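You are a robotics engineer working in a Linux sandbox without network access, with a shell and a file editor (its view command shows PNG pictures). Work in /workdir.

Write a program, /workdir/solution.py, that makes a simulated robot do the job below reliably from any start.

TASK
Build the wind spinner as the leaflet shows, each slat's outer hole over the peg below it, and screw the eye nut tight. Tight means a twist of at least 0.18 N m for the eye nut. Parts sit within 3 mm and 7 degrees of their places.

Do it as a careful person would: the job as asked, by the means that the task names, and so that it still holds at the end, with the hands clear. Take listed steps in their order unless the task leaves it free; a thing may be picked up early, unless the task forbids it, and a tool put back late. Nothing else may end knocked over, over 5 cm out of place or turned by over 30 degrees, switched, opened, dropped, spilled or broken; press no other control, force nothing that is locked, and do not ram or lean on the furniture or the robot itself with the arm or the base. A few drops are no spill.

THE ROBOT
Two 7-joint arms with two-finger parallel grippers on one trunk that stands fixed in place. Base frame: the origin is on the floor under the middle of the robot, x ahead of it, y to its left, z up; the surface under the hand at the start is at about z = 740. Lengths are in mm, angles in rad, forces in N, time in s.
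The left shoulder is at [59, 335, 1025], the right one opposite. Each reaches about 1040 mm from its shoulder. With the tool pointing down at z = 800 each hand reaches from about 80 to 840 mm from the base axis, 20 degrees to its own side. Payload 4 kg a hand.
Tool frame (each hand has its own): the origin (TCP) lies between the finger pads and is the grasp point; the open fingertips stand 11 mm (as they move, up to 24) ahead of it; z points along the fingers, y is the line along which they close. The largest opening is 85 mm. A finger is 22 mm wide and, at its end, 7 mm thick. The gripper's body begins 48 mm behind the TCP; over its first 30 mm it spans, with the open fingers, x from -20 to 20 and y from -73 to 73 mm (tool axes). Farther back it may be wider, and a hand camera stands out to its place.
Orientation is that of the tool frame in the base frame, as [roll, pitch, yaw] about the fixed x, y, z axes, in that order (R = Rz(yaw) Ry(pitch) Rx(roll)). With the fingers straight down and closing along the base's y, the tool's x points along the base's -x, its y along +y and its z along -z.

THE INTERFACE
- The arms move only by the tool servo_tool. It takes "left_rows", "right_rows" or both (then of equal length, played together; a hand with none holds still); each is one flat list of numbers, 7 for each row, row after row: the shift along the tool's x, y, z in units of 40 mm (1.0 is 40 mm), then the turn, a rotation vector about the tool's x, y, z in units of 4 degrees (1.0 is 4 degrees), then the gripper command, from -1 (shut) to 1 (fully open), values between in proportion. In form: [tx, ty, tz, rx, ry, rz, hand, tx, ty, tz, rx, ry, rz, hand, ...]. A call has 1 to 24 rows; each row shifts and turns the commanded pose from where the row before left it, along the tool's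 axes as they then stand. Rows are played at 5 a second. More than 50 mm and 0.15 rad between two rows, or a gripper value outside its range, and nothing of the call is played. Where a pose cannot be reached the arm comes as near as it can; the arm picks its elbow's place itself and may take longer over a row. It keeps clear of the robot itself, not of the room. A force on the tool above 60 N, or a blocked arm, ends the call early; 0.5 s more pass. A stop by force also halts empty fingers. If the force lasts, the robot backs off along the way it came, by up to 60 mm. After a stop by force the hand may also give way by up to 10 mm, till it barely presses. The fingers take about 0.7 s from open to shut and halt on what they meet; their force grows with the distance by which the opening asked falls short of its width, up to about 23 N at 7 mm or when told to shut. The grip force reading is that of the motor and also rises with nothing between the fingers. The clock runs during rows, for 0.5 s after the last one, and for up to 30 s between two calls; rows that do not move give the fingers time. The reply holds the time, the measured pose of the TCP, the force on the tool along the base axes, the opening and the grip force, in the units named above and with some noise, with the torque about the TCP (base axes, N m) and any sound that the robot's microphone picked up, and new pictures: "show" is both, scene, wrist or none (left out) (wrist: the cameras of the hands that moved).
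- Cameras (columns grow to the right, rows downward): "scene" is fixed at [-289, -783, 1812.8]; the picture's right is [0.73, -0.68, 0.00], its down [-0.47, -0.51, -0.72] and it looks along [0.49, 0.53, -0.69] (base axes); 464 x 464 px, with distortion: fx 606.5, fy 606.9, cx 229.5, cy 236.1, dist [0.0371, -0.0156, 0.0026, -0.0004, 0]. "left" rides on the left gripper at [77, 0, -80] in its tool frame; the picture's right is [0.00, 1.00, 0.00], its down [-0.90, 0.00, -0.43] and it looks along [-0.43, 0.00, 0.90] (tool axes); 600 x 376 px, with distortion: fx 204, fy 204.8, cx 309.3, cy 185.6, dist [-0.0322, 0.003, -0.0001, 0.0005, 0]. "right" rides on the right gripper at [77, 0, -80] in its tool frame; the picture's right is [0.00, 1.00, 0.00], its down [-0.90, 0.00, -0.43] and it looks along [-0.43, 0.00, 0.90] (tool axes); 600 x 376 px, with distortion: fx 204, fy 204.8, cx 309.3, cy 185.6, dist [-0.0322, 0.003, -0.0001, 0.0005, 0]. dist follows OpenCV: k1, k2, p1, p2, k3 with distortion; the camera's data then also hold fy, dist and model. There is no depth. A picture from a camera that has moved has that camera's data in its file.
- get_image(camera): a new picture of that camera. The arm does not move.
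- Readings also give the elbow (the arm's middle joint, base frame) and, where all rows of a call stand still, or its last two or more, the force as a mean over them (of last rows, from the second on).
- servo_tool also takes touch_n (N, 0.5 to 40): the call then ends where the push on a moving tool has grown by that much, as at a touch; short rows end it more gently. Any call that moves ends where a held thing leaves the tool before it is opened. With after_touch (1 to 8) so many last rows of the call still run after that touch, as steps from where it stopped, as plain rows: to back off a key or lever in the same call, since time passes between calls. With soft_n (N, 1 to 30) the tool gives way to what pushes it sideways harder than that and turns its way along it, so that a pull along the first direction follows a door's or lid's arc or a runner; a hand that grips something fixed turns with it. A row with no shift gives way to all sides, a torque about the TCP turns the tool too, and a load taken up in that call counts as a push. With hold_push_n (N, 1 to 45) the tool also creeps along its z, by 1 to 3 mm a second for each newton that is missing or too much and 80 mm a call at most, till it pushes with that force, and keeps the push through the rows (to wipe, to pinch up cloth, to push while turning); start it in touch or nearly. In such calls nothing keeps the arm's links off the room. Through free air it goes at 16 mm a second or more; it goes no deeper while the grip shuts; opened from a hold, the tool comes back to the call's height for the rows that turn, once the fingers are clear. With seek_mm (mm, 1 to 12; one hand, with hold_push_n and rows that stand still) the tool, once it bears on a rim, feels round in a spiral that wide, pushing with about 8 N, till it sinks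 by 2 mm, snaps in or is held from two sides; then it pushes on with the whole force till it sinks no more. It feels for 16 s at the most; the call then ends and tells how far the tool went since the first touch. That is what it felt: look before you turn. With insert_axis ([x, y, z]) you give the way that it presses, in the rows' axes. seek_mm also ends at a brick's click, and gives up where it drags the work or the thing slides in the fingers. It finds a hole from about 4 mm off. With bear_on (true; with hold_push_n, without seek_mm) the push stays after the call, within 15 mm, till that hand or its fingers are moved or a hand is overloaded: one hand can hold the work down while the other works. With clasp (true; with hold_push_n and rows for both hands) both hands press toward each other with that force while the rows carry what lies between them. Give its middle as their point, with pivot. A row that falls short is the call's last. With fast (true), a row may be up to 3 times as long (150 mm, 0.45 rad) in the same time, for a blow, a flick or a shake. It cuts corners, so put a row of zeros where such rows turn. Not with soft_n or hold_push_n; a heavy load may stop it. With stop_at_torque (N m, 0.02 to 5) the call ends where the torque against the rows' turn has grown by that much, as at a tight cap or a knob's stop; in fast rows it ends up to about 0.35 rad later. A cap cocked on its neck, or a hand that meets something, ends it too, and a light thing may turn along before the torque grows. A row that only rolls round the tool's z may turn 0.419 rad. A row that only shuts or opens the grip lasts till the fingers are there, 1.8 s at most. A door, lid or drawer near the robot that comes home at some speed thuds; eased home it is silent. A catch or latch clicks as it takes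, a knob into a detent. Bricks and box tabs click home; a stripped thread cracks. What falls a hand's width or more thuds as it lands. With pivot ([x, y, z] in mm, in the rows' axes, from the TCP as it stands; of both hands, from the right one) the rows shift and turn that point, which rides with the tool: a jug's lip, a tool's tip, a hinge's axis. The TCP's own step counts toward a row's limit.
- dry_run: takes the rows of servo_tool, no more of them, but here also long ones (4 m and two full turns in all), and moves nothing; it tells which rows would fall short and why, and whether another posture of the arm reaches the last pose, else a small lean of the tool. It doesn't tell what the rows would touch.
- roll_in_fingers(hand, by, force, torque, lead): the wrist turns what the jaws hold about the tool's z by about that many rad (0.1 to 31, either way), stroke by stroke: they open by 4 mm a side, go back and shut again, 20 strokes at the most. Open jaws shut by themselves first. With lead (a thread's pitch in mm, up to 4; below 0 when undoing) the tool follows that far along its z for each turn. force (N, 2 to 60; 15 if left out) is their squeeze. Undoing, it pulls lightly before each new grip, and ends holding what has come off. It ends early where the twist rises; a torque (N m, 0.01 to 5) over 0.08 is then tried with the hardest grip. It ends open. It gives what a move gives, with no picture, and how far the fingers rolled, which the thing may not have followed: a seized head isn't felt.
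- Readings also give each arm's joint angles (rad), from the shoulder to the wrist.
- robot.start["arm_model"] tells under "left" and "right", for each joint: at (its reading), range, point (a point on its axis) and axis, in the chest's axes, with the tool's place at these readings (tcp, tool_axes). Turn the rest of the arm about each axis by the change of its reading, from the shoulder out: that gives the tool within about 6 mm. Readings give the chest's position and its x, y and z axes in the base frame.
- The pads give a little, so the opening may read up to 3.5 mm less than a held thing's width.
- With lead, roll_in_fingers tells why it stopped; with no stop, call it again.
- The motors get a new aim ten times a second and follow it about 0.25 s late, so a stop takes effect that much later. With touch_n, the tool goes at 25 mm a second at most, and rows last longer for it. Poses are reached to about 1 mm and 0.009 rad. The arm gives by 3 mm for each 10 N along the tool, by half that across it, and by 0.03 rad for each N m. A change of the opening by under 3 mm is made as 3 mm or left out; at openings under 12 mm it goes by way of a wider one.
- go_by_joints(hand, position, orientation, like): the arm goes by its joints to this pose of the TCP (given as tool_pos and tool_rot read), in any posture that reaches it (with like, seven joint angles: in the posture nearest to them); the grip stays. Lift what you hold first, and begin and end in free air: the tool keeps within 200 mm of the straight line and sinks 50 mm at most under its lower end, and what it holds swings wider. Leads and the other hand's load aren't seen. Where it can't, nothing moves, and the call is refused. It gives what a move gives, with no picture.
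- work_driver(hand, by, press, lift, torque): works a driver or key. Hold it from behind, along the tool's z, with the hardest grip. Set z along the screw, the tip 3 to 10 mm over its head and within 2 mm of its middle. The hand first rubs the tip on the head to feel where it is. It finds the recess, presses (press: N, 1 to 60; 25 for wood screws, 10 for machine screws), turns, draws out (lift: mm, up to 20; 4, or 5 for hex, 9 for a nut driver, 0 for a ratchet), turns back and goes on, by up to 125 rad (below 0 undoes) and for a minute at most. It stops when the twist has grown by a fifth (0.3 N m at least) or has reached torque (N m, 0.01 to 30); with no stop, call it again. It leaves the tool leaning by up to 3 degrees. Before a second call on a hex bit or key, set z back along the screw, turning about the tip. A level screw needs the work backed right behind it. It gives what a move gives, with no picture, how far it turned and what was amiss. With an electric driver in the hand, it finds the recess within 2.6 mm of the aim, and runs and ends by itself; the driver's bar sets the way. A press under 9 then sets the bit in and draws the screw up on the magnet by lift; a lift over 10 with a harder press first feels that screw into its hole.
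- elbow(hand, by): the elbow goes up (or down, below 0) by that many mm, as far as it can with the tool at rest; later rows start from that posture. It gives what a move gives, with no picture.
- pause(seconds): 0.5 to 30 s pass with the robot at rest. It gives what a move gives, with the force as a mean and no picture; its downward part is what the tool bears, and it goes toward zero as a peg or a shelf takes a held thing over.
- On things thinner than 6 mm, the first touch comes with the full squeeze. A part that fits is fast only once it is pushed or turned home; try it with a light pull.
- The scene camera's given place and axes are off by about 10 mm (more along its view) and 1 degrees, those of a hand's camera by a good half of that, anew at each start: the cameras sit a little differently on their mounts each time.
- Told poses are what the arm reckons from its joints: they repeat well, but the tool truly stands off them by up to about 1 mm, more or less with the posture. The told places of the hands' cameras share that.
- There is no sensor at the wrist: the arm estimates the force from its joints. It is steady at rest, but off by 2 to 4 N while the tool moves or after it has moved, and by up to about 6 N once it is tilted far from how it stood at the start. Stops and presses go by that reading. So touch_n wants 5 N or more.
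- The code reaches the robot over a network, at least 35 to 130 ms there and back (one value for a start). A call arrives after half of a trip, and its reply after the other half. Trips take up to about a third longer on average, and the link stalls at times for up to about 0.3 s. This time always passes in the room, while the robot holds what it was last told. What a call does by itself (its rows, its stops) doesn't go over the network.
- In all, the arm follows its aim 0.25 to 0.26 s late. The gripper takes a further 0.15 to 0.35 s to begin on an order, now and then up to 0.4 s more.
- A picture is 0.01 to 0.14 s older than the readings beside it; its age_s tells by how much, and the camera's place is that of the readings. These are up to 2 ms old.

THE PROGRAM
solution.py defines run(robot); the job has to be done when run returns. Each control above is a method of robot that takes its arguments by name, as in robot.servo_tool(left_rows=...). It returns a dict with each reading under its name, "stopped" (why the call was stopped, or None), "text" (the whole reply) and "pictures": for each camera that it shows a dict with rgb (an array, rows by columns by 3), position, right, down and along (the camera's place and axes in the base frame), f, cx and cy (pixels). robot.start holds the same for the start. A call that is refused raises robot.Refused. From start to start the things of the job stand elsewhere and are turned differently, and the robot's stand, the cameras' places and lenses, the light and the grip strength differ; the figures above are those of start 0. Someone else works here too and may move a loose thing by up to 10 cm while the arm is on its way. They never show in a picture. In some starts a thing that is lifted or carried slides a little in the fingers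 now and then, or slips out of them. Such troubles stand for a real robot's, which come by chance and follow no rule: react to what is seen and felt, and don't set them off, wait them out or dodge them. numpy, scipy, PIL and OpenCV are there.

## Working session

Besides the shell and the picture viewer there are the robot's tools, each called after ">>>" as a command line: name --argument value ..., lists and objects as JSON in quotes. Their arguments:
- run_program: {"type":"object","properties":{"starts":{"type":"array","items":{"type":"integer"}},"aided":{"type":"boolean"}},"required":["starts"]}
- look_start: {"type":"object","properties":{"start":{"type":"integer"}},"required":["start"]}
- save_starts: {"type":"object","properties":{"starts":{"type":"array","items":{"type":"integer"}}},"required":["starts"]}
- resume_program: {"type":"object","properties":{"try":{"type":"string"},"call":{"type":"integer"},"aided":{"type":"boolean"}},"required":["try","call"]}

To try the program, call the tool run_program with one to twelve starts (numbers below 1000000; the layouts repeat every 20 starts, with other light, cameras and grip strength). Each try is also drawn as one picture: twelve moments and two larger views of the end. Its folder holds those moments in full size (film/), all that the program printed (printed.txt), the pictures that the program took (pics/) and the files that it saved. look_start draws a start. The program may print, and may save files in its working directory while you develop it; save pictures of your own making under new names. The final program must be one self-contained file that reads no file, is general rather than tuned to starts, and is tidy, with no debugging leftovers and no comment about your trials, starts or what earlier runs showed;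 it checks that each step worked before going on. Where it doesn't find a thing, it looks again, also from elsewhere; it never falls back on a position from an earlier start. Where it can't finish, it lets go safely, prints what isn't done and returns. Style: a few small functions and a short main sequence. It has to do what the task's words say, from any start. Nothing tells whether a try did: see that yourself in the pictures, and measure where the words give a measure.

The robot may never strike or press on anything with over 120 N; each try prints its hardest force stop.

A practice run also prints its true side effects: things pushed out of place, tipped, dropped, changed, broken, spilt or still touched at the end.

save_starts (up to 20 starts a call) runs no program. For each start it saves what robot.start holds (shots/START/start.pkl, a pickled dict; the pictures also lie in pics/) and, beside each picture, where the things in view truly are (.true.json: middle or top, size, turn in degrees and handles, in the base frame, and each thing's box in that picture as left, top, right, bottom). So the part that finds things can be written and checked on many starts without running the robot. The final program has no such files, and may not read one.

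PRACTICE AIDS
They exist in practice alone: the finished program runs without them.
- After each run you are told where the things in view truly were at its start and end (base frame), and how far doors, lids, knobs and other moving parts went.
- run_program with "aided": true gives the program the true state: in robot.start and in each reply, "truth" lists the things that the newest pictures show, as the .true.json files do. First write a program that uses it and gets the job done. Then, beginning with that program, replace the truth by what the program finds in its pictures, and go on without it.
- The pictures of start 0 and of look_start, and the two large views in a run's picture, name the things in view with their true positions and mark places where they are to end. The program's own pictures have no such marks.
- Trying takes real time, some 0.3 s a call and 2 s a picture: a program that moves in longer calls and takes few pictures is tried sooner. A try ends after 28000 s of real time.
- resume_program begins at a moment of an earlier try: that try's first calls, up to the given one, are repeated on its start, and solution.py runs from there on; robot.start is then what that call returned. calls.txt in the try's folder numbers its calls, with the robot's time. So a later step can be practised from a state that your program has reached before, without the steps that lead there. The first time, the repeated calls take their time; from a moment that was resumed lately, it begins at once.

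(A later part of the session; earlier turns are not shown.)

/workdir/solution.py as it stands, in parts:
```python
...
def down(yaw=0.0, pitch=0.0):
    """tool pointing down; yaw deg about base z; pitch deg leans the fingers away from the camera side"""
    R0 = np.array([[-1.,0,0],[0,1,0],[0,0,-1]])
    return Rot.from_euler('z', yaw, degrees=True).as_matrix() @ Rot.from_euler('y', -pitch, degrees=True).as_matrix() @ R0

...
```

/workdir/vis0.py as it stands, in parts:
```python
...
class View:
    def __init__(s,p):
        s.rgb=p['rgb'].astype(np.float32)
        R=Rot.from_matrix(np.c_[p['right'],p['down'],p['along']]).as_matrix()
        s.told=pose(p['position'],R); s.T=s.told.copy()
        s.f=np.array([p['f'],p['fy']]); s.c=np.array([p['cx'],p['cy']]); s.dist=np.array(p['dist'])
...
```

View /workdir/my/z.png

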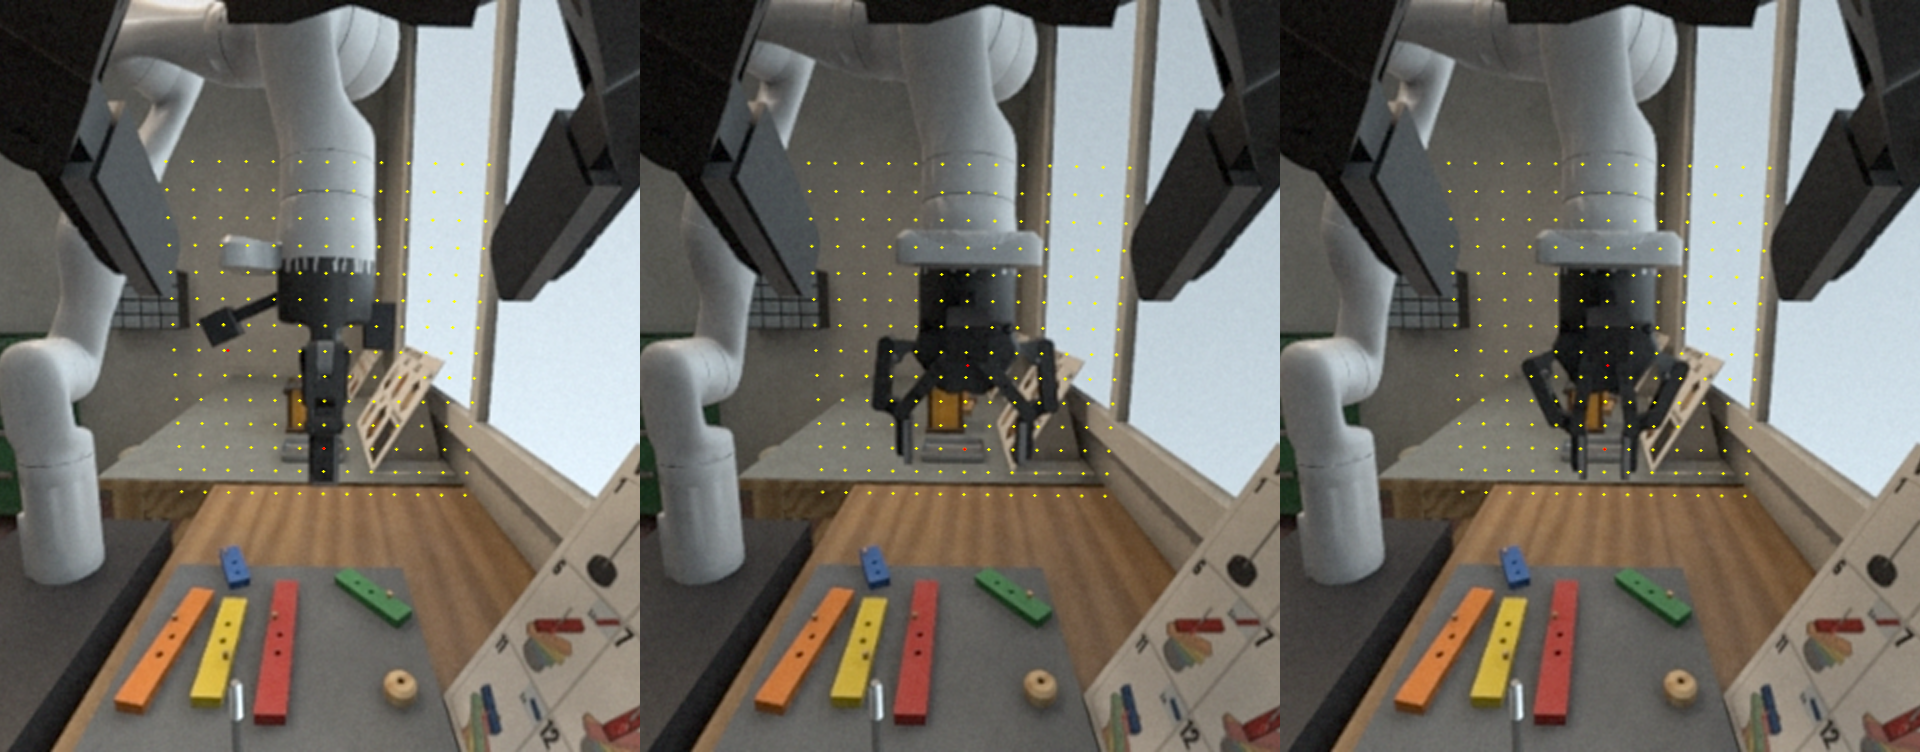

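```bash
cd /workdir; mkdir -p src; cat > src/a_geom.py <<'E'
"""Builds the wind spinner: ten slats and a bead threaded on the rod, then the eye nut screwed tight.

Lengths are in mm, angles in degrees, poses are 4 x 4 matrices in the base frame.
"""
import itertools

import cv2
import numpy as np
from scipy.spatial.transform import Rotation

inv, norm = np.linalg.inv, np.linalg.norm


# ---------------------------------------------------------------- geometry

def pose(place=(0, 0, 0), axes=np.eye(3)):
    T = np.eye(4)
    T[:3, :3], T[:3, 3] = axes, place
    return T


def shift(x=0, y=0, z=0):
    return pose((x, y, z))


def turn(axes, *angles):
    """Turns about the moving axes, one after the other."""
    angles = angles if len(angles) > 1 else angles[0]
    return pose(axes=Rotation.from_euler(axes.upper(), angles, degrees=True).as_matrix())


def apply(T, points):
    return np.asarray(points, float) @ T[:3, :3].T + T[:3, 3]


def unit(v):
    return v / (norm(v, axis=-1, keepdims=True) + 1e-12)


def wrap(angle):
    return (angle + 180) % 360 - 180


def heading(v):
    return np.degrees(np.arctan2(v[1], v[0]))


def tilt(T):
    return np.degrees(np.arccos(np.clip(T[2, 2], -1, 1)))


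def level(T):
    """The same place and heading, standing upright."""
    return pose(T[:3, 3]) @ turn('z', heading(T[:, 0]))


def offset(A, B):
    """Shift and rotation vector (rad) that take pose A to pose B, along the base axes."""
    return np.r_[B[:3, 3] - A[:3, 3], Rotation.from_matrix(B[:3, :3] @ A[:3, :3].T).as_rotvec()]


def moved(T, step):
    return pose(T[:3, 3] + step[:3], Rotation.from_rotvec(step[3:]).as_matrix() @ T[:3, :3])


def tool(yaw=0, lean=0):
    """Fingers down. At yaw 0 the hand's camera looks toward +x; lean swings the fingertips that way."""
    return turn('zy', yaw, 180 - lean)


def box(low, high, T=np.eye(4)):
    """A solid box as (pose of its middle, half sizes)."""
    low, high = np.array(low, float), np.array(high, float)
    return T @ pose((low + high) / 2), (high - low) / 2


def box_points(boxes, spacing):
    """Points all over the faces of the boxes."""
    found = []
    for T, half in boxes:
        lines = [np.linspace(-h, h, int(np.ceil(2 * h / spacing)) + 1) for h in half]
        grid = np.stack(np.meshgrid(*lines), -1).reshape(-1, 3)
        found.append(apply(T, grid[(abs(grid) >= half - 1e-6).any(1)]))
    return np.vstack(found)


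def clearance(points, boxes):
    """The least distance from the points to the boxes, below zero inside one."""
    least = 1e3
    for T, half in boxes:
        out = abs((points - T[:3, 3]) @ T[:3, :3]) - half
        least = min(least, (norm(np.maximum(out, 0), axis=1) + np.minimum(out.max(1), 0)).min())
    return least


def hidden(points, eye, boxes):
    """Which of the points lie behind one of the boxes as seen from the eye."""
    blocked = np.zeros(len(points), bool)
    for T, half in boxes:
        start, ray = (eye - T[:3, 3]) @ T[:3, :3], (points - eye) @ T[:3, :3] + 1e-9
        a, b = (-half - start) / ray, (half - start) / ray
        enter, leave = np.minimum(a, b).max(1), np.maximum(a, b).min(1)
        blocked |= (enter < leave) & (enter < 0.985) & (leave > 0)
    return blocked


def tip_reach(opening):
    """How far the fingertips stand ahead of the TCP."""
    return np.sqrt(57.15 ** 2 - (opening / 2 - 5) ** 2) - 32.1


def finger_boxes(opening):
    tip, w = tip_reach(opening), opening / 2
    steps = [(11, w, w + 7.5, tip - 15, tip), (11, w, w + 12, tip - 38, tip - 15),
             (19, w - 4, w + 27, tip - 55, tip - 38), (20, 12, max(62, w + 31), -90, tip - 55)]
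    return [box((-x, min(s * a, s * b), z0), (x, max(s * a, s * b), z1))
            for x, a, b, z0, z1 in steps for s in (1, -1)]


HAND_BODY = [box((-20, -40, -90), (20, 40, -48)), box((-40, -40, -140), (40, 40, -85)),
             box((-46, -46, -330), (46, 46, -140)), box((-53, -15, -115), (-30, 15, -82)),
             box((62, -15, -116), (98, 15, -81)), box((30, -47, -166), (84, 47, -138))]
E
cat > src/d_hand.py <<'E'


# ---------------------------------------------------------------- hands

class Halt(Exception):
    """The job cannot go on safely."""


class Hand:
    """One arm with its gripper and camera."""

    def __init__(self, robot, name):
        self.robot, self.name = robot, name
        self.side = 1 if name == 'left' else -1
        self.shoulder = np.array([59, 335 * self.side, 1025])
        self.reading = robot.start
        self.aim = self.pose            # the commanded pose, from which the next rows count
        self.gap = 85                   # the commanded opening
        self.mount = np.eye(4)          # where the camera truly sits, seen from where it is told to sit
        self.load = None                # the part in the fingers
        self.grasp = None               # its pose in the tool frame

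    def read(self, what):
        return np.array(self.reading[f'{self.name}_{what}'])

    @property
    def pose(self):
        return pose(self.read('tool_pos'), Rotation.from_euler('xyz', self.read('tool_rot')).as_matrix())

    def rows(self, path, stride=45, swing=8):
        """Rows that lead from the commanded pose through the poses of the path."""
        rows, last = [], self.aim
        for goal in path:
            step = offset(last, goal)
            count = int(np.ceil(max(norm(step[:3]) / stride, np.degrees(norm(step[3:])) / swing, 1e-3)))
            for _ in range(count):
                local = step.reshape(2, 3) @ last[:3, :3] / count
                rows.append([*local[0] / 40, *np.degrees(local[1]) / 4, self.gap / 42.5 - 1])
                last = moved(last, step / count)
        return rows

    def play(self, rows, show='none', **options):
        for first in range(0, len(rows), 24):
            flat = [float(x) for row in rows[first:first + 24] for x in row]
            self.reading = self.robot.servo_tool(**{f'{self.name}_rows': flat}, **options,
                                                 show=show if first + 24 >= len(rows) else 'none')
            if self.reading['stopped']:
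                return False
        return True

    def go(self, *path, stride=45, swing=8, **options):
        """Moves along straight lines. Tells whether the hand arrived."""
        ran = self.play(self.rows(path, stride, swing), **options)
        miss = offset(self.pose, path[-1])
        arrived = ran and norm(miss[:3]) < 4 and norm(miss[3:]) < 0.03
        self.aim = path[-1] if arrived else self.pose
        return arrived

    def set_gap(self, gap):
        self.gap = gap
        self.go(self.aim)
        return float(self.read('opening'))

    def look(self):
        self.go(self.aim, show='wrist')
        return View(self.reading['pictures'][self.name], self)

    def can_follow(self, path):
        rows = self.rows(path, 400, 60)
        text = self.robot.dry_run(**{f'{self.name}_rows': [float(x) for row in rows for x in row]})['text']
        return 'short' not in text
E
cat src/a_geom.py src/d_hand.py > solution.py; cat >> solution.py <<'E'

import pickle
class View:
    def __init__(s,p,h): s.d=dict(p); s.d['hand']=h.name; s.d['tool']=h.pose; s.d['opening']=float(h.read('opening'))

LOOKS=[(330,250,1000,0,-25,0),(400,200,1060,10,-5,20),(430,260,980,60,-25,-15),(430,330,975,110,-10,-15),(470,250,1000,175,-25,0),(380,220,970,215,5,15),(400,120,980,260,-20,0)]
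def run(robot):
    H=[Hand(robot,n) for n in ('left','right')]
    out=[]
    for h in H:
        h.go(shift(380,h.side*520,1100)@tool(0))
    for h in H:
        s=h.side
        for x,y,z,yaw,lean,roll in LOOKS:
            T=shift(x,s*y,z)@tool(s*yaw,lean)@turn('x',s*roll)
            ok=h.go(T); v=h.look(); out.append(v.d)
            print(ok,np.round(offset(T,h.pose)*[1,1,1,57,57,57],1),h.read('joint angles'),h.read('elbow'),h.reading['time'])
        h.go(shift(380,s*520,1100)@tool(s*150))
    pickle.dump(out,open('survey.pkl','wb'))
E
```

```text
(no output)
```

>>> run_program --starts '[0]'

```text
start 0: the program ran to its end; ended at 56 s after 32 calls; force stops 0; side effects: none; picture: runs/007_start0/film.png
truly, at the start (base frame, mm): spinner rod middle [387.0, -35.0, 845.0], turned 86.0 degrees; blue slat middle [309.0, 307.0, 765.0], turned 113.0 degrees; green slat middle [266.0, -340.0, 765.0], turned 90.0 degrees; yellow slat middle [326.0, 170.0, 765.0], turned -90.0 degrees; orange slat middle [449.0, -449.0, 765.0], turned -10.0 degrees; red slat middle [386.0, 180.0, 765.0], turned 90.0 degrees; red slat middle [326.0, -340.0, 765.0], turned -90.0 degrees; orange slat middle [270.0, 174.0, 765.0], turned 81.0 degrees; yellow slat middle [506.0, -330.0, 765.0], turned 90.0 degrees; green slat middle [493.0, 251.0, 765.0], turned -48.0 degrees; blue slat middle [386.0, -320.0, 765.0], turned -90.0 degrees; pine bead middle [506.0, 120.0, 764.0], turned -90.0 degrees; eye nut middle [300.0, 26.0, 764.0], turned 140.0 degrees; wind spinner leaflet middle [648.0, -80.0, 873.0], turned -90.0 degrees; grey work board middle [386.0, -80.0, 747.0], turned -90.0 degrees
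truly, at the end (base frame, mm): spinner rod middle [387.0, -35.0, 845.0], turned 86.0 degrees; blue slat middle [309.0, 307.0, 765.0], turned 113.0 degrees; green slat middle [266.0, -340.0, 765.0], turned 90.0 degrees; yellow slat middle [326.0, 170.0, 765.0], turned -90.0 degrees; orange slat middle [449.0, -449.0, 765.0], turned -10.0 degrees; red slat middle [386.0, 180.0, 765.0], turned 90.0 degrees; red slat middle [326.0, -340.0, 765.0], turned -90.0 degrees; orange slat middle [270.0, 174.0, 765.0], turned 81.0 degrees; yellow slat middle [506.0, -330.0, 765.0], turned 90.0 degrees; green slat middle [493.0, 251.0, 765.0], turned -48.0 degrees; blue slat middle [386.0, -320.0, 765.0], turned -90.0 degrees; pine bead middle [506.0, 120.0, 764.0], turned -90.0 degrees; eye nut middle [300.0, 26.0, 764.0], turned 140.0 degrees
True [-0.2 -0.6  0.3 -0.1 -0.   0.1] [-0.599  0.656 -1.302  1.71   0.335  1.595  2.34 ] [ 262.1  479.8 1362. ] 9.6
True [ 0.4 -0.4  0.1 -0.1 -0.  -0.1] [-0.972  0.52  -1.552  1.731  0.213  1.229  2.368] [ 165.2  505.  1393.2] 11.7
True [ 0.1 -0.2 -0.2 -0.1 -0.2  0. ] [-0.524  0.74  -0.96   1.445  0.202  1.573  1.724] [ 298.   477.  1338.9] 14.4
True [-0.1 -0.1 -0.1 -0.2 -0.  -0. ] [-0.682  0.485 -0.742  1.658  0.066  1.3    1.192] [ 205.   457.1 1398.9] 17.1
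True [ 0.1 -0.4  0.3  0.1 -0.1 -0.1] [-0.215  0.068 -0.478  2.061  0.185  0.595 -0.298] [  84.2  341.  1445.1] 20.7
True [-0.2 -0.1  0.3 -0.2 -0.2 -0.2] [ 0.141  0.372 -0.337  1.721  0.169  1.34  -1.133] [ 210.1  314.  1417.9] 23.4
True [ 0.3 -0.5  0.5 -0.3  0.  -0.1] [ 0.648  0.419 -0.175  1.614  0.354  1.34  -2.33 ] [ 198.8  232.2 1410.2] 26.1
True [ 0.7  0.   0.1  0.  -0.  -0.1] [-0.604  0.677 -1.326  1.707  0.353  1.606  2.314] [ 266.8 -484.9 1357. ] 35.2
True [ 0.2  0.1  0.7 -0.1 -0.1  0. ] [-0.97   0.543 -1.581  1.731  0.246  1.236  2.33 ] [ 170.1 -511.9 1388.1] 37.3
True [-0.1  0.6 -0.3  0.1 -0.2  0. ] [-0.532  0.75  -0.984  1.445  0.218  1.576  1.707] [ 299.9 -481.  1336.1] 40.0
True [ 0.  -0.4  0.2 -0.1 -0.1  0.1] [-0.696  0.492 -0.77   1.656  0.082  1.302  1.176] [ 204.9 -461.1 1398.1] 42.8
True [-0.2  0.3  0.5 -0.2  0.   0. ] [-0.218  0.068 -0.482  2.059  0.185  0.599 -0.297] [  84.  -342.1 1445. ] 46.3
True [ 0.4  0.4  0.4 -0.1 -0.1  0.2] [ 0.131  0.377 -0.36   1.714  0.18   1.349 -1.143] [ 211.8 -316.1 1416.8] 49.0
True [ 0.1  0.7  0.7  0.2 -0.3  0. ] [ 0.639  0.417 -0.192  1.618  0.365  1.342 -2.344] [ 199.  -233.1 1410. ] 51.7
```

```bash
cd /workdir; cat > src/b_parts.py <<'E'


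# ---------------------------------------------------------------- the parts' shapes

ORDER = ['blue', 'green', 'yellow', 'orange', 'red', 'red', 'orange', 'yellow', 'green', 'blue', 'bead']
LENGTH = {'blue': 80, 'green': 105, 'yellow': 130, 'orange': 155, 'red': 180}
WIDTH, THICK = 28, 13               # of every slat
ARM, PEG_TURN, PEG_HIGH = 24, 200, 8    # outer hole and peg lie this far from the rod, and this far apart
FOOT_HIGH, ROD_HIGH, BEAD_HIGH = 18, 179, 18
RING_HIGH, RING_RADIUS, RING_TUBE = 27.5, 13.3, 3.2
TABLE_Z = 740

# hue, its tolerance and the least saturation, with the grey board taken as neutral
COLOURS = {'red': (2, 9, 0.42), 'orange': (21, 8, 0.57), 'yellow': (48, 9, 0.48), 'green': (132, 35, 0.25),
           'blue': (218, 18, 0.33), 'nut': (42, 10, 0.40), 'bead': (32, 9, 0.22), 'foot': (32, 14, 0.2)}


def edge_line(a, b, out, outline, spacing=4):
    """Samples of an edge, one per row: place, direction, outward side, whether it is outline."""
    a, b = np.array(a, float), np.array(b, float)
    count = int(np.clip(norm(b - a) / spacing, 3, 30))
    places = a + np.linspace(0, 1, count + 2)[1:-1, None] * (b - a)
    return np.c_[places, np.tile([*unit(b - a), *out, outline], (count, 1))]


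def edge_arc(middle, radius, count, outline=False, start=0.0, span=2 * np.pi):
    a = start + (np.arange(count) + 0.5) / count * span
    out = np.c_[np.cos(a), np.sin(a), 0 * a]
    return np.c_[middle + radius * out, -np.sin(a), np.cos(a), 0 * a, out, np.full(count, outline)]


def box_edges(eye, low, high):
    """The edges that show. The far edge of a side seen at a grazing angle counts as outline only."""
    bounds, found = np.array([low, high], float), []
    for i, j, si, sj in itertools.product(range(3), range(3), (0, 1), (0, 1)):
        if i < j:
            ends = bounds.copy()
            ends[:, i], ends[:, j] = bounds[si, i], bounds[sj, j]
            out = np.zeros(3)
            out[i], out[j] = 2 * si - 1, 2 * sj - 1
            facing = (out * unit(eye - ends.mean(0)))[[i, j]]
            if facing.max() > 0:
                outline = facing.min() <= 0
                edge = edge_line(*ends, out, outline)
                narrow = facing[np.argmin((bounds[1] - bounds[0])[[j, i]])]
                found.append(np.c_[edge, np.full(len(edge), not (0 < narrow < 0.3 and outline))])
    return np.vstack(found)


def cylinder_edges(eye, radius, low, high, count):
    near = np.arctan2(eye[1], eye[0])
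    half = np.arccos(min(radius / norm(eye[:2]), 1))
    found = []
    for a in (near - half, near + half):
        out = np.array([np.cos(a), np.sin(a), 0])
        found.append(edge_line(radius * out + [0, 0, low], radius * out + [0, 0, high], out, True, 2.5))
    for z, face_shows, way in ((low, eye[2] < low, -1), (high, eye[2] > high, 1)):
        found.append(edge_arc([0, 0, z], radius, count, not face_shows, near - half, 2 * half))
        if face_shows:
            found.append(edge_arc([0, 0, z], radius, count, True, near + half, 2 * np.pi - 2 * half))
        else:
            found[-1][:, 6:9] = [0, 0, way]
    return np.vstack(found)


def sharp(*edges):
    """Marks edge samples as fit for exact measuring."""
    edges = np.vstack(edges)
    return np.c_[edges, np.ones(len(edges))]


class Part:
    """A thing of known shape. The origin is the middle of its underside."""
    shiny = False       # only its outline is of use
    low = high = None

    def __init__(self, name, T):
        self.name, self.T = name, T

    def boxes(self, T=None):
        return [box(self.low, self.high, self.T if T is None else T)]

    def edges(self, eye):
        return box_edges(eye, self.low, self.high)


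class Plate(Part):
    def __init__(self, name, T, low, high):
        super().__init__(name, T)
        self.low, self.high = low, high


class Slat(Part):
    """Its x points from the middle hole to the outer hole."""
    peg = apply(turn('z', PEG_TURN), [ARM, 0, THICK])

    def __init__(self, name, T):
        super().__init__(name, T)
        self.length = LENGTH[name]
        self.low, self.high = (-self.length / 2, -WIDTH / 2, 0), (self.length / 2, WIDTH / 2, THICK)

    def edges(self, eye):
        z = THICK - 0.5 if eye[2] > THICK / 2 else 0.5
        holes = [edge_arc([x, 0, z], 3.35, 10) for x in (0, ARM)]
        edges = box_edges(eye, self.low, self.high)
        return np.vstack([edges, sharp(*holes)]) if abs(unit(eye)[2]) > 0.25 else edges


class Foot(Part):
    """The rod's foot. Its x points to the peg."""
    low, high = (-40, -40, 0), (40, 40, FOOT_HIGH)

    def edges(self, eye):
        return sharp(cylinder_edges(eye, 40, 0, FOOT_HIGH, 24), edge_arc([ARM, 0, FOOT_HIGH + PEG_HIGH], 2.7, 10))


class Bead(Part):
    low, high = (-15, -15, 0), (15, 15, BEAD_HIGH)

    def edges(self, eye):
        side = cylinder_edges(eye, 14.9, 4, 14, 14)
        top = edge_arc([0, 0, BEAD_HIGH], 11, 28, True)
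        rim = side[(side[:, 9] > 0) & ((side[:, 2] < 13.9) | (abs(unit(eye)[2]) > 0.75))]
        far = top[(top[:, :2] @ unit(eye[:2]) < -5) & (abs(unit(eye)[2]) < 0.65)]
        return sharp(rim, far, edge_arc([0, 0, BEAD_HIGH - 1 if eye[2] > 9 else 1], 3.3, 12))


class Nut(Part):
    """Its z is the thread's axis, toward the ring; the ring lies in the x-z plane."""
    shiny = True

    def boxes(self, T=None):
        T = self.T if T is None else T
        return [box((-11, -11, 0), (11, 11, 13), T), box((-16, -3, 13), (16, 3, 44), T)]

    def edges(self, eye):
        a = np.linspace(-0.8, np.pi + 0.8, 22)
        middle = np.c_[RING_RADIUS * np.cos(a), 0 * a, RING_HIGH + RING_RADIUS * np.sin(a)]
        along = np.c_[-np.sin(a), 0 * a, np.cos(a)]
        out = unit(np.cross(along, eye - middle))
        ring = [np.c_[middle + s * RING_TUBE * out, along, s * out, np.ones(len(a))] for s in (1, -1)]
        edges = np.vstack([cylinder_edges(eye, 11.8, 0, 13, 12), *ring])
        edges = edges[edges[:, 9] > 0]
        # keep the samples past which the line of sight misses all the rest of the nut
        beside = edges[:, :3] + edges[:, 6:9]
        sight = beside[:, None] + np.arange(-30, 31, 2.0)[:, None] * unit(beside - eye)[:, None]
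        x, y, z = np.moveaxis(sight, 2, 0)
        body = (np.hypot(x, y) < 11.5) & (z > 0) & (z < 13)
        tube = np.hypot(np.hypot(x, z - RING_HIGH) - RING_RADIUS, y) < RING_TUBE
        return sharp(edges[~(body | tube).any(1)])
E
cat > src/c_vision.py <<'E'


# ---------------------------------------------------------------- pictures and model fitting

class View:
    """A picture of a hand's camera."""

    def __init__(self, picture, hand):
        self.hand, self.tool = hand, hand.pose
        self.cover = [(self.tool @ T, half + 1) for T, half in finger_boxes(float(hand.read('opening')))]
        axes = Rotation.from_matrix(np.c_[picture['right'], picture['down'], picture['along']])
        self.told = pose(picture['position'], axes.as_matrix())
        self.lens = np.array([[picture['f'], 0, picture['cx']], [0, picture['fy'], picture['cy']], [0, 0, 1]])
        self.dist = np.array(picture['dist'], float)
        self.raw = picture['rgb'].astype(np.float32)
        self.balance()

    def balance(self):
        """Scales the colours so that the grey board comes out neutral."""
        colours, grey = self.raw[::3, ::3].reshape(-1, 3) + 1, self.hand.grey
        for within in (0.2, 0.12, 0.08):
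            ratio = np.log(colours / grey)
            near = (np.ptp(ratio, axis=1) < within) & (abs(ratio.mean(1)) < 0.45)
            grey = np.median(colours[near], 0) if near.sum() > 500 else grey
        self.grey = grey
        self.rgb = self.raw / np.float32(grey)
        self.hsv = cv2.cvtColor(cv2.GaussianBlur(self.rgb, (0, 0), 0.6), cv2.COLOR_RGB2HSV)
        self.masks = {}

    @property
    def camera(self):
        return self.told @ self.hand.mount

    @property
    def eye(self):
        return self.camera[:3, 3]

    def mask(self, name):
        """How much each pixel looks like the named part, 0 to 1."""
        if name not in self.masks:
            hue, within, least = COLOURS[name]
            h, s, v = cv2.split(self.hsv)
            self.masks[name] = (np.clip((within - abs(wrap(h - hue))) / 5 + 0.5, 0, 1)
                                * np.clip((s - least) / 0.16 + 0.5, 0, 1) * np.clip(v / 0.1 - 1, 0, 1))
        return self.masks[name]

    def pixels(self, points):
        local = apply(inv(self.camera), points)
        flat = np.clip(local[..., :2] / np.maximum(local[..., 2:], 1), -2, 2)
        x, y = flat[..., 0], flat[..., 1]
        (k1, k2, p1, p2, k3), r = self.dist, x * x + y * y
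        bulge = 1 + r * (k1 + r * (k2 + r * k3))
        bent = np.stack([x * bulge + 2 * p1 * x * y + p2 * (r + 2 * x * x),
                         y * bulge + 2 * p2 * x * y + p1 * (r + 2 * y * y)], -1)
        return bent * self.lens[[0, 1], [0, 1]] + self.lens[:2, 2]

    def on_plane(self, pixels, z):
        flat = cv2.undistortPoints(np.array(pixels, float).reshape(-1, 1, 2), self.lens, self.dist)[:, 0]
        rays = np.c_[flat, np.ones(len(flat))] @ self.camera[:3, :3].T
        return self.eye + rays * ((z - self.eye[2]) / np.minimum(rays[:, 2:], -1e-3))

    def shows(self, points, covers=()):
        at = self.pixels(points)
        inside = ((at > 4) & (at < np.array(self.raw.shape[1::-1]) - 5)).all(1)
        return inside & ~hidden(points, self.eye, [*self.cover, *covers])

    def sample(self, image, points):
        return read_pixels(image, self.pixels(points))


def read_pixels(image, at):
    grid = np.float32(at if at.ndim == 3 else at[None])
    values = cv2.remap(image, grid, None, cv2.INTER_CUBIC, borderMode=cv2.BORDER_REPLICATE)
    return values if at.ndim == 3 else values[0]


def find_edges(image, at, across, reach):
    """Distance in pixels along 'across' to the nearest strong edge, NaN where there is none.

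    In a mask the edge must lead from inside to outside; in a colour picture any change counts.
    """
    steps = np.arange(-reach - 1.5, reach + 1.6, 0.5)
    line = at[:, None] + steps[:, None] * across[:, None]
    profile = sum(read_pixels(image, line + a * across[:, None, ::-1] * [1, -1]) for a in (-0.8, 0, 0.8)) / 3
    change = profile[:, :-3] - profile[:, 3:]
    change, least = (norm(change, axis=2), 0.09) if image.ndim == 3 else (change, 0.12)
    steps = (steps[4:-1] + steps[1:-4]) / 2
    before, here, after = change[:, :-2], change[:, 1:-1], change[:, 2:]
    peaks = here * (here >= after) * (here > before) * (here > least)
    best = np.arange(len(at)), np.argmax(peaks * np.exp(-0.5 * (steps / reach) ** 2), 1)
    bend = np.minimum(before[best] - 2 * here[best] + after[best], -1e-6)
    return np.where(peaks[best] > 0, steps[best[1]] + 0.25 * (before[best] - after[best]) / bend, np.nan)


def measure(part, view, reach, covers=()):
    """Edge samples of the part in the view: their places, pixels per mm of shift, and misses in pixels.

    A wide search follows the outline of the part's colour, a narrow one all of its edges.
    """
    edges = part.edges(apply(inv(part.T), view.eye))
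    by_colour = part.shiny or (reach > 3 and part.name in (*LENGTH, 'bead'))
    edges = edges[edges[:, 9 if by_colour else 10] > 0]
    points = apply(part.T, edges[:, :3])
    shown = view.shows(points, covers)
    if shown.sum() < 10 or norm(points[0] - view.eye) > 620:
        return np.zeros((0, 3)), np.zeros((0, 3)), np.zeros(0)
    edges, points = edges[shown], points[shown]
    at = view.pixels(points)
    slope = np.stack([view.pixels(points + 0.1 * e) - at for e in np.eye(3)], -1) * 10
    along, out = (np.einsum('nij,nj->ni', slope, edges[:, k:k + 3] @ part.T[:3, :3].T) for k in (3, 6))
    across = unit(along[:, ::-1] * [1, -1])
    across *= np.where((across * out).sum(1) < 0, -1, 1)[:, None]
    miss = find_edges(view.mask(part.name) if by_colour else view.rgb, at, across, reach)
    return points, np.einsum('ni,nij->nj', across, slope), miss


FREE, FLAT = (20, 20, 20, 20, 20, 20), (20, 20, 0.5, 0.02, 0.02, 20)
COARSE, FINE = (12, 9, 6, 4, 4), (3, 2.5, 2, 1.5, 1.5)


def fit(parts, views, reaches, slack=FREE, axes=np.eye(3), covers=(), calibrate=False):
    """Moves the parts (and the cameras on their mounts) till the edges in the views agree with them.

    slack says how far (mm, degrees) a part may stray from its present pose along and about the axes.
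    """
    hands = list({view.hand.name: view.hand for view in views}.values()) if calibrate else []
    things, frame = len(parts) + len(hands), np.kron(np.eye(2), axes)
    stiff = [frame @ np.diag((np.array(s) * np.repeat([1, np.pi / 180], 3)) ** -2.0) @ frame.T
             for s in [slack] * len(parts) + [(6, 6, 6, 0.8, 0.8, 0.8)] * len(hands)]
    prior = np.einsum('ab,aij->aibj', np.eye(things), stiff).reshape(6 * things, -1)
    homes = [part.T for part in parts]
    for reach in reaches:
        slopes, misses = [np.zeros((0, 6 * things))], [np.zeros(0)]
        for (k, part), view in itertools.product(enumerate(parts), views):
            points, slope, miss = measure(part, view, reach, covers)
            rows = np.zeros((len(points), things, 6))
            rows[:, k] = np.c_[slope, np.cross(points - part.T[:3, 3], slope)]
            if calibrate:
                own = np.kron(np.eye(2), view.told[:3, :3])
                rows[:, len(parts) + hands.index(view.hand)] = -np.c_[slope, np.cross(points - view.eye, slope)] @ own
            slopes.append(rows[np.isfinite(miss)].reshape(-1, 6 * things))
            misses.append(miss[np.isfinite(miss)])
        strayed = np.concatenate([offset(home, part.T) for home, part in zip(homes, parts)]
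                                 + [offset(np.eye(4), hand.mount) for hand in hands])
        step = robust_step(np.vstack(slopes), np.concatenate(misses), prior, strayed, reach).reshape(-1, 6)
        for part, change in zip(parts, step):
            part.T = moved(part.T, change)
        for hand, change in zip(hands, step[len(parts):]):
            hand.mount = moved(hand.mount, change)


def robust_step(slopes, misses, prior, strayed, reach):
    """A least squares step that pays little heed to stray edges."""
    step = np.zeros(len(prior))
    for spread in reach * np.array([0.8, 0.5, 0.3, 0.25]):
        weighted = slopes.T / (1 + ((misses - slopes @ step) / spread) ** 2) / (0.5 * reach) ** 2
        step = np.linalg.solve(weighted @ slopes + prior, weighted @ misses - prior @ strayed)
    return step


def agreement(part, views, covers=()):
    """The share of the part's edges that the views show just where its pose puts them."""
    miss = np.concatenate([measure(part, view, 2, covers)[2] for view in views])
    return float((abs(miss) < 0.8).mean()) if len(miss) else 0.0
E
cat > dev.py <<'E'
import pickle,json,glob,sys,time
exec(''.join(open(f).read() for f in sorted(glob.glob('/workdir/src/[a-y]_*.py'))))
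np.set_printoptions(suppress=True,linewidth=200,precision=2)
class FakeHand:
    def __init__(s,name): s.name=name; s.mount=np.eye(4); s.grey=np.array([95.,95,95]); s.side=1 if name=='left' else -1; s.shoulder=np.array([59,335*s.side,1025])
    def read(s,w): return s.opening
def mkviews(ds,hands=None):
    hands=hands or {n:FakeHand(n) for n in ('left','right')}
    out=[]
    for d in ds:
        h=hands[d['hand']]; h.pose=d['tool']; h.opening=d['opening']; out.append(View(d,h))
    return hands,out
def truth(s):
    th={}
    for c in ['scene','left','right']:
        for t in json.load(open(f'/workdir/shots/{s%20}/pics/000_{c}.true.json'))['things']: th.setdefault((t['name'],tuple(t['centre'])),t)
    return list(th.values())
def draw(v,parts,S=2,crop=None,covers=()):
    im=cv2.resize((255*np.clip(v.rgb/2.6,0,1)**0.8).astype(np.uint8)[:,:,::-1],None,fx=S,fy=S,interpolation=cv2.INTER_CUBIC)
    for part in parts:
        P,sl,miss=measure(part,v,2,covers)
        if len(P)==0: continue
        for p,m in zip(v.pixels(P),miss):
            cv2.circle(im,(int((p[0]+.5)*S*16-8),int((p[1]+.5)*S*16-8)),14,(255,255,255) if abs(m)<0.8 else (255,0,255),-1,cv2.LINE_AA,4)
    if crop is not None: im=im[crop[1]*S:crop[3]*S,crop[0]*S:crop[2]*S]
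    return im
def desc(p): return f"{p.name:7s} {p.T[:3,3]} head {heading(p.T[:,0]):7.1f} tilt {tilt(p.T):6.1f}"
def mdesc(h): return offset(np.eye(4),h.mount)*[1,1,1,57.3,57.3,57.3]
E
cat > t1.py <<'E'
from dev import *
hands,V=mkviews(pickle.load(open('runs/007_start0/survey.pkl','rb')))
print([v.grey for v in V])
parts=[Slat(t['name'].split()[0],shift(t['centre'][0]+3,t['centre'][1]-3,755)@turn('z',t['yaw']+180)) for t in truth(0) if 'slat' in t['name']]
t=time.time()
fit(parts,V,COARSE+FINE,calibrate=True)
print(time.time()-t)
for h in hands.values(): print(mdesc(h))
for p in parts: print(desc(p),agreement(p,V))
cv2.imwrite('my/z.png',np.vstack([np.hstack([draw(V[i*3+j],parts,1) for j in range(3)]) for i in range(3)]))
E
python3 t1.py
```

```text
[array([109., 105.,  99.], dtype=float32), array([90., 86., 81.], dtype=float32), array([113., 106.,  98.], dtype=float32), array([112., 105.,  97.], dtype=float32), array([115., 109., 103.], dtype=float32), array([106., 101.,  94.], dtype=float32), array([111., 106., 100.], dtype=float32), array([85., 80., 75.], dtype=float32), array([88., 88., 85.], dtype=float32), array([101., 102.,  98.], dtype=float32), array([111., 113., 110.], dtype=float32), array([97., 97., 93.], dtype=float32), array([102., 102.,  98.], dtype=float32), array([92., 92., 89.], dtype=float32)]
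3.428734540939331
[-6.61 -0.41  2.89 -0.11  0.18  0.05]
[ 3.33  3.16  6.62  0.63  0.18 -0.87]
blue    [309.35 307.7  754.56] head   -67.1 tilt    0.6 0.9773828756058158
green   [ 266.16 -338.52  754.37] head   -90.2 tilt    1.2 0.9786931818181818
yellow  [326.25 170.92 754.95] head    90.0 tilt    1.0 0.9753086419753086
orange  [ 449.01 -448.11  754.28] head   170.1 tilt    1.6 0.9978448275862069
red     [386.3  180.84 754.8 ] head   -90.0 tilt    0.8 0.9737742303306728
red     [ 325.69 -338.72  754.41] head    90.0 tilt    2.3 0.9883313885647608
orange  [270.21 174.91 754.77] head   -99.1 tilt    1.3 0.9656862745098039
yellow  [ 506.83 -328.94  754.09] head   -90.1 tilt    3.3 0.9504132231404959
green   [493.45 251.78 755.12] head   131.6 tilt    0.8 0.9709051724137931
blue    [ 385.8  -318.78  753.85] head    89.8 tilt    1.3 0.9611992945326279
```

View /workdir/my/z.png

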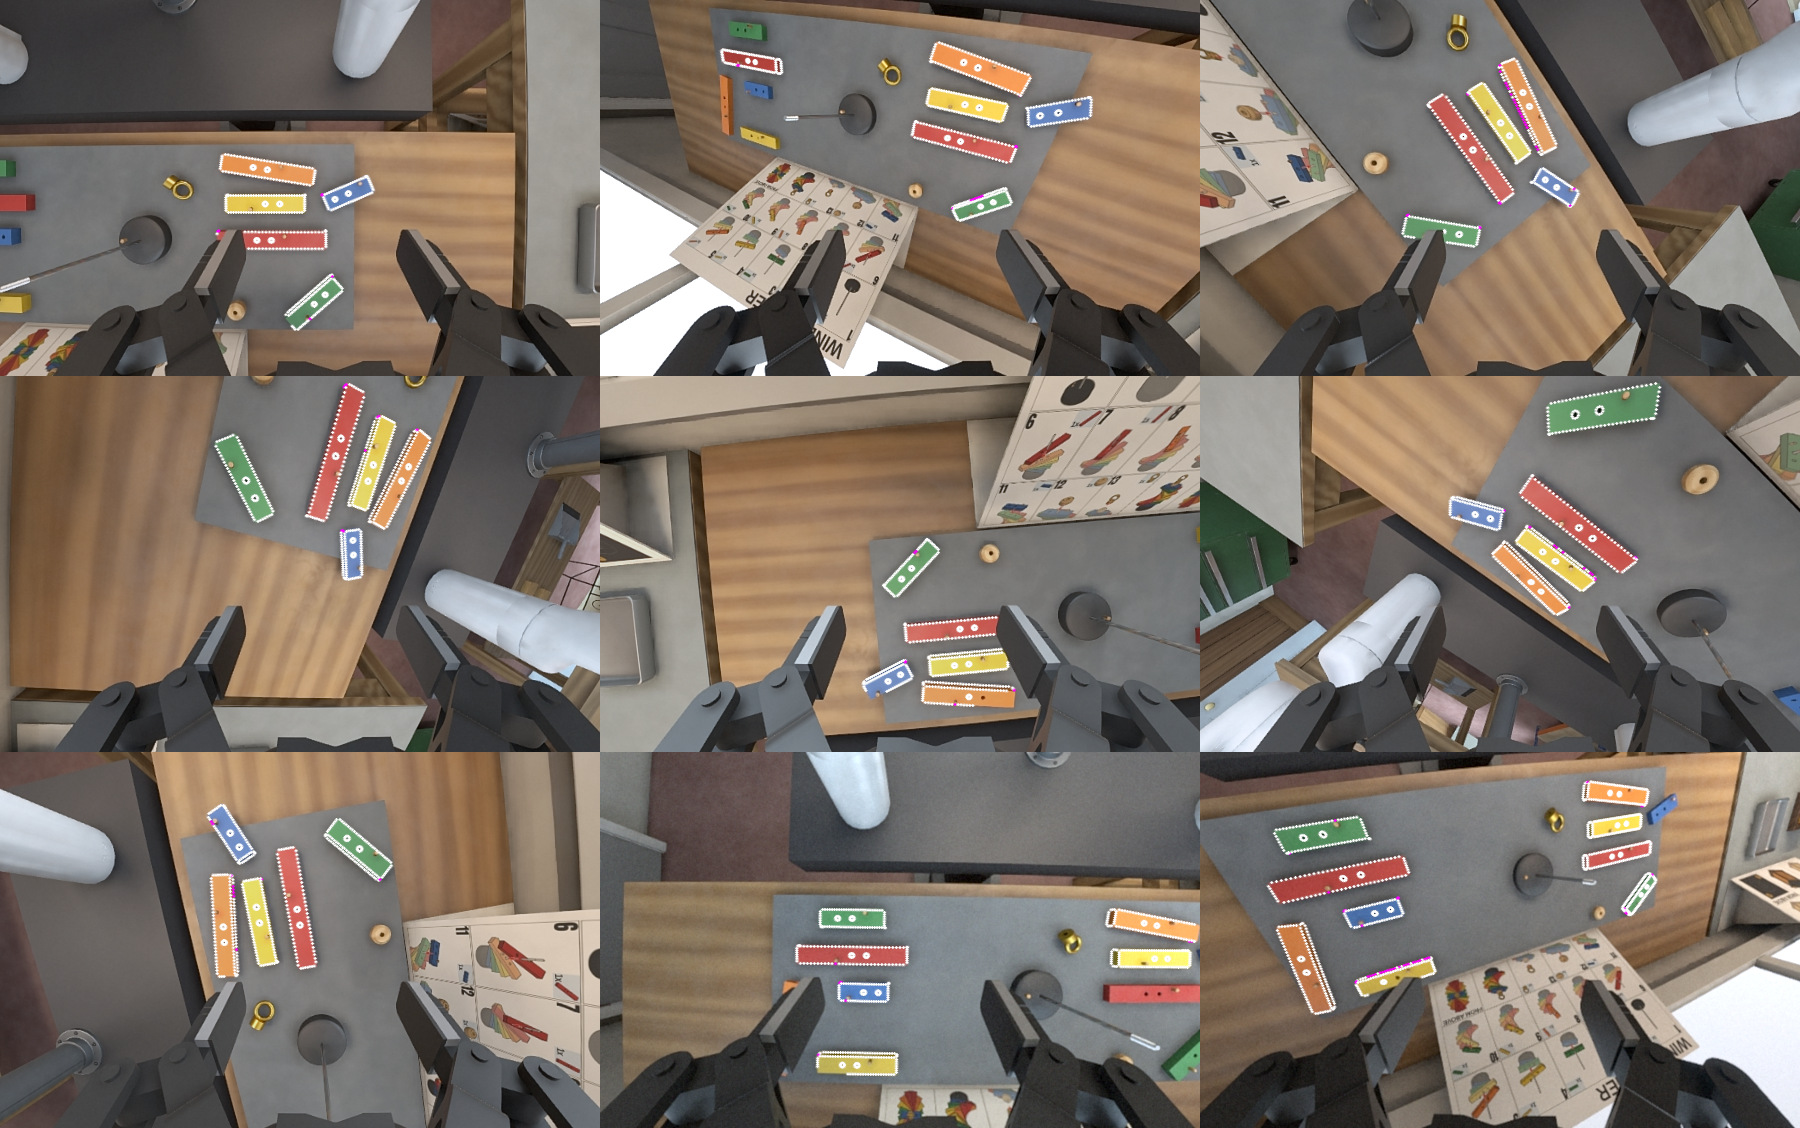

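```bash
cd /workdir; python3 - <<'E'
s=open('src/d_hand.py').read()
s=s.replace("        self.load = None ","        self.grey = np.array([95., 95, 95])     # how the board looks to the camera\n        self.load = None ")
open('src/d_hand.py','w').write(s)
E
cat > exp_common.py <<'E'

import pickle
np.set_printoptions(suppress=True,linewidth=200,precision=2)
LOG=[]
_look=Hand.look
def look(s):
    v=_look(s); d=dict(s.reading['pictures'][s.name]); d.update(hand=s.name,tool=s.pose,opening=float(s.read('opening')),mount=s.mount); LOG.append(d)
    pickle.dump(LOG,open('log.pkl','wb')); return v
Hand.look=look
def six(T,U=np.eye(4)): return offset(U,T)*[1,1,1,57.3,57.3,57.3]
def state(h,tag): print(f"{tag:10s} t={h.reading['time']} err",six(h.pose,h.aim),'z',h.pose[2,3],'F',h.read('wrist_force'),'M',h.read('moment'),'op',h.read('opening'),h.read('grip_force'),h.reading['stopped'] or '')
def hands0(robot):
    H={n:Hand(robot,n) for n in ('left','right')}
    for n,c in (('left',[-6.61,-0.41,2.89,-0.11,0.18,0.05]),('right',[3.33,3.16,6.62,0.63,0.18,-0.87])):
        H[n].mount=moved(np.eye(4),np.array(c)/[1,1,1,57.3,57.3,57.3])
    return H['left'],H['right']
def slat_grasp(end,along=27,lean=20):
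    return shift(end*along,0,1.5+11*np.sin(np.radians(lean)))@tool(90+90*end,lean)@shift(0,0,-tip_reach(28))
def up(T,z): return shift(0,0,z)@T
def travel(h,T,z=1000):
    a=h.aim.copy(); a[2,3]=max(a[2,3],z); b=T.copy(); b[2,3]=max(z,T[2,3])
    mid=moved(a,offset(a,b)/2)
    if h.can_follow([a,b,T]): return h.go(a,b,T)
    d=wrap(heading(b[:,1])-heading(a[:,1])); d-=360*np.sign(d)
    way=[]
    for f in (1/3,2/3):
        Q=turn('z',d*f)@a; Q[:3,3]=a[:3,3]+(b-a)[:3,3]*f; way.append(Q)
    print('long way',h.can_follow([a,*way,b,T]))
    return h.go(a,*way,b,T)
def inhand(h,v,slack=(3,0.5,3,1,5,1)):
    p=h.load; p.T=v.tool@h.grasp; old=p.T
    fit([p],[v],FINE,slack,axes=p.T[:3,:3]); g=inv(v.tool)@p.T
    print('   inhand change',six(inv(old)@p.T),'agree',round(agreement(p,[v]),2)); h.grasp=g
E
cat src/[a-d]_*.py exp_common.py > solution.py; cat >> solution.py <<'E'

def run(robot):
    L,h=hands0(robot)
    L.go(shift(380,520,1100)@tool(0))
    s=Slat('blue',shift(386,-319,754.6)@turn('z',90)); foot=Foot('foot',shift(387,-34,754.6)@turn('z',266))
    G=slat_grasp(1)
    h.set_gap(42)
    travel(h,up(s.T@G,50)); v=h.look(); fit([s],[v],(6,4)+FINE,FLAT); print(six(s.T),agreement(s,[v]))
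    h.go(up(s.T@G,15)); h.go(s.T@G,touch_n=6); state(h,'down'); h.look()
    h.set_gap(0); state(h,'shut'); h.load=s; h.grasp=inv(h.pose)@s.T
    inhand(h,h.look())
    h.go(up(h.aim,40)); inhand(h,h.look()); state(h,'lift')
    P=foot.T@shift(0,0,FOOT_HIGH)
    tip=754.6+179
    def at(z,dx=0,dy=0): 
        Q=P@shift(dx,dy,0); Q[2,3]=z; return Q@inv(h.grasp)
    travel(h,at(tip+25,-50,-60)); v=h.look(); inhand(h,v)
    fit([foot],[v],(5,4)+FINE,FLAT,covers=s.boxes()); print('foot',foot.T[:3,3],heading(foot.T[:,0]),agreement(foot,[v],s.boxes()))
    P=level(foot.T)@shift(0,0,FOOT_HIGH)
    for dx,dy in ((0,0),(1,0),(-1,0),(0,1.5),(2,0),(-2,0),(0,-2.5),(3,0)):
        print('--- try',dx,dy)
        h.go(at(tip+15,dx,dy),at(tip+3,dx,dy)); state(h,'above')
        h.go(at(tip-5,dx,dy),stride=1,touch_n=5); state(h,'in')
        g=h.grasp; inhand(h,h.look())
        h.go(up(h.aim,15),stride=5); 
        h.go(at(tip+25,-50,-60)); v=h.look(); inhand(h,v)
        fit([foot],[v],(5,4)+FINE,FLAT,covers=s.boxes()); print('   foot',foot.T[:3,3],heading(foot.T[:,0]))
        P=level(foot.T)@shift(0,0,FOOT_HIGH)
    h.go(at(tip+15),at(tip+3)); h.go(at(tip-5),stride=1,touch_n=5); state(h,'in')
    for z in (900,860,820,790):
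        h.go(at(z),touch_n=6,stride=5); state(h,'slide'); inhand(h,h.look())
    h.go(at(P[2,3]),touch_n=6,stride=2); state(h,'seat'); inhand(h,h.look())
    h.set_gap(42); h.go(up(h.aim,40)); v=h.look(); fit([s],[v],FINE,(3,3,3,1,1,3)); print(six(s.T),heading(s.T[:,0]))
E
```

```text
(no output)
```

>>> run_program --starts '[0]'

```text
start 0: the program ran to its end; ended at 102 s after 79 calls; force stops 0; side effects: none; picture: runs/008_start0/film.png
truly, at the start (base frame, mm): spinner rod middle [387.0, -35.0, 845.0], turned 86.0 degrees; blue slat middle [309.0, 307.0, 765.0], turned 113.0 degrees; green slat middle [266.0, -340.0, 765.0], turned 90.0 degrees; yellow slat middle [326.0, 170.0, 765.0], turned -90.0 degrees; orange slat middle [449.0, -449.0, 765.0], turned -10.0 degrees; red slat middle [386.0, 180.0, 765.0], turned 90.0 degrees; red slat middle [326.0, -340.0, 765.0], turned -90.0 degrees; orange slat middle [270.0, 174.0, 765.0], turned 81.0 degrees; yellow slat middle [506.0, -330.0, 765.0], turned 90.0 degrees; green slat middle [493.0, 251.0, 765.0], turned -48.0 degrees; blue slat middle [386.0, -320.0, 765.0], turned -90.0 degrees; pine bead middle [506.0, 120.0, 764.0], turned -90.0 degrees; eye nut middle [300.0, 26.0, 764.0], turned 140.0 degrees; wind spinner leaflet middle [648.0, -80.0, 873.0], turned -90.0 degrees; grey work board middle [386.0, -80.0, 747.0], turned -90.0 degrees
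truly, at the end (base frame, mm): spinner rod middle [387.0, -36.0, 845.0], turned 86.0 degrees; blue slat middle [309.0, 307.0, 765.0], turned 113.0 degrees; green slat middle [266.0, -340.0, 765.0], turned 90.0 degrees; yellow slat middle [326.0, 170.0, 765.0], turned -90.0 degrees; orange slat middle [449.0, -449.0, 765.0], turned -10.0 degrees; red slat middle [386.0, 180.0, 765.0], turned 90.0 degrees; red slat middle [326.0, -340.0, 765.0], turned -90.0 degrees; orange slat middle [270.0, 174.0, 765.0], turned 81.0 degrees; yellow slat middle [506.0, -330.0, 765.0], turned 90.0 degrees; green slat middle [493.0, 251.0, 765.0], turned -48.0 degrees; blue slat middle [387.0, -36.0, 787.0], turned 87.0 degrees; pine bead middle [506.0, 120.0, 764.0], turned -90.0 degrees; eye nut middle [300.0, 26.0, 764.0], turned 140.0 degrees; grey work board middle [386.0, -80.0, 747.0], turned -90.0 degrees; wind spinner leaflet middle [648.0, -80.0, 873.0], turned -90.0 degrees
.1 F [-3.3  2.3  1.3] M [-0.48 -0.45 -0.06] op 27.9 22.9 
in         t=70.2 err [0. 0. 0. 0. 0. 0.] z 962.0 F [-2.8  0.4  2.6] M [-0.28 -0.41 -0.05] op 27.9 22.5 stopped in row 8 (right hand): the force on the tool changed by as much as was asked; the commanded pose now lies on the row's line, as far along as the tool got
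   inhand change [ 0.15 -0.52  0.06  0.19 -0.1   0.14] agree 0.98
   inhand change [ 0.3   0.27 -0.4  -0.25  0.02 -0.03] agree 0.96
   foot [387.16 -34.25 754.14] -93.07704446724813
--- try 3 0
above      t=75.1 err [-0.33 -0.69 -0.74 -0.03 -0.09  0.18] z 966.2 F [-0.3  1.9 -0.8] M [-0.2  -0.11 -0.04] op 27.9 22.8 
in         t=77.4 err [0. 0. 0. 0. 0. 0.] z 961.9 F [-0.7  1.3  0.6] M [-0.16 -0.22 -0.09] op 27.9 22.9 stopped in row 8 (right hand): the force on the tool changed by as much as was asked; the commanded pose now lies on the row's line, as far along as the tool got
   inhand change [-0.56 -0.12  0.33 -0.05  0.04  0.11] agree 0.98
   inhand change [ 0.52  0.23  0.14 -0.07 -0.17 -0.11] agree 0.93
   foot [387.25 -34.07 754.11] -92.68552787927227
in         t=84.8 err [0. 0. 0. 0. 0. 0.] z 961.2 F [-2.2  1.7  1.5] M [-0.38 -0.23 -0.2 ] op 27.9 22.7 stopped in row 8 (right hand): the force on the tool changed by as much as was asked; the commanded pose now lies on the row's line, as far along as the tool got
slide      t=86.8 err [-0.18  0.64 -0.19 -0.04  0.03  0.02] z 929.6 F [-3.2  4.9  2.9] M [-0.53 -0.48 -0.11] op 27.9 22.8 
   inhand change [0.16 0.09 1.33 0.21 1.63 0.28] agree 0.89
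slide      t=89.9 err [-0.05  0.85  0.04 -0.02 -0.07 -0.29] z 889.6 F [-1.9  2.5  1.2] M [-0.52 -0.25 -0.19] op 27.9 22.8 
   inhand change [-0.24 -0.31  0.02  0.36  0.3  -0.36] agree 0.85
slide      t=92.9 err [ 0.22  0.86  0.26 -0.    0.06 -0.04] z 850.0 F [-2.4  3.6  2.5] M [-0.22 -0.1  -0.08] op 27.9 22.5 
   inhand change [ 0.14  0.    0.25  0.27 -0.26  0.08] agree 0.85
slide      t=95.7 err [-0.06  0.66  0.08 -0.1  -0.21  0.1 ] z 819.4 F [-3.2  0.6  2.1] M [-0.08 -0.41 -0.13] op 27.9 22.9 
   inhand change [ 1.33 -0.06 -0.03 -0.01 -0.27  0.14] agree 0.89
seat       t=98.8 err [0. 0. 0. 0. 0. 0.] z 810.8 F [-1.9  3.  -2.3] M [-0.25 -0.21  0.01] op 27.9 22.8 stopped in row 8 (right hand): the force on the tool changed by as much as was asked; the commanded pose now lies on the row's line, as far along as the tool got
   inhand change [-0.14  0.28 -0.05 -0.35 -0.11 -0.14] agree 0.91
[387.21 -29.89 777.97   0.09   0.32 -93.34] -93.33377766845932
```

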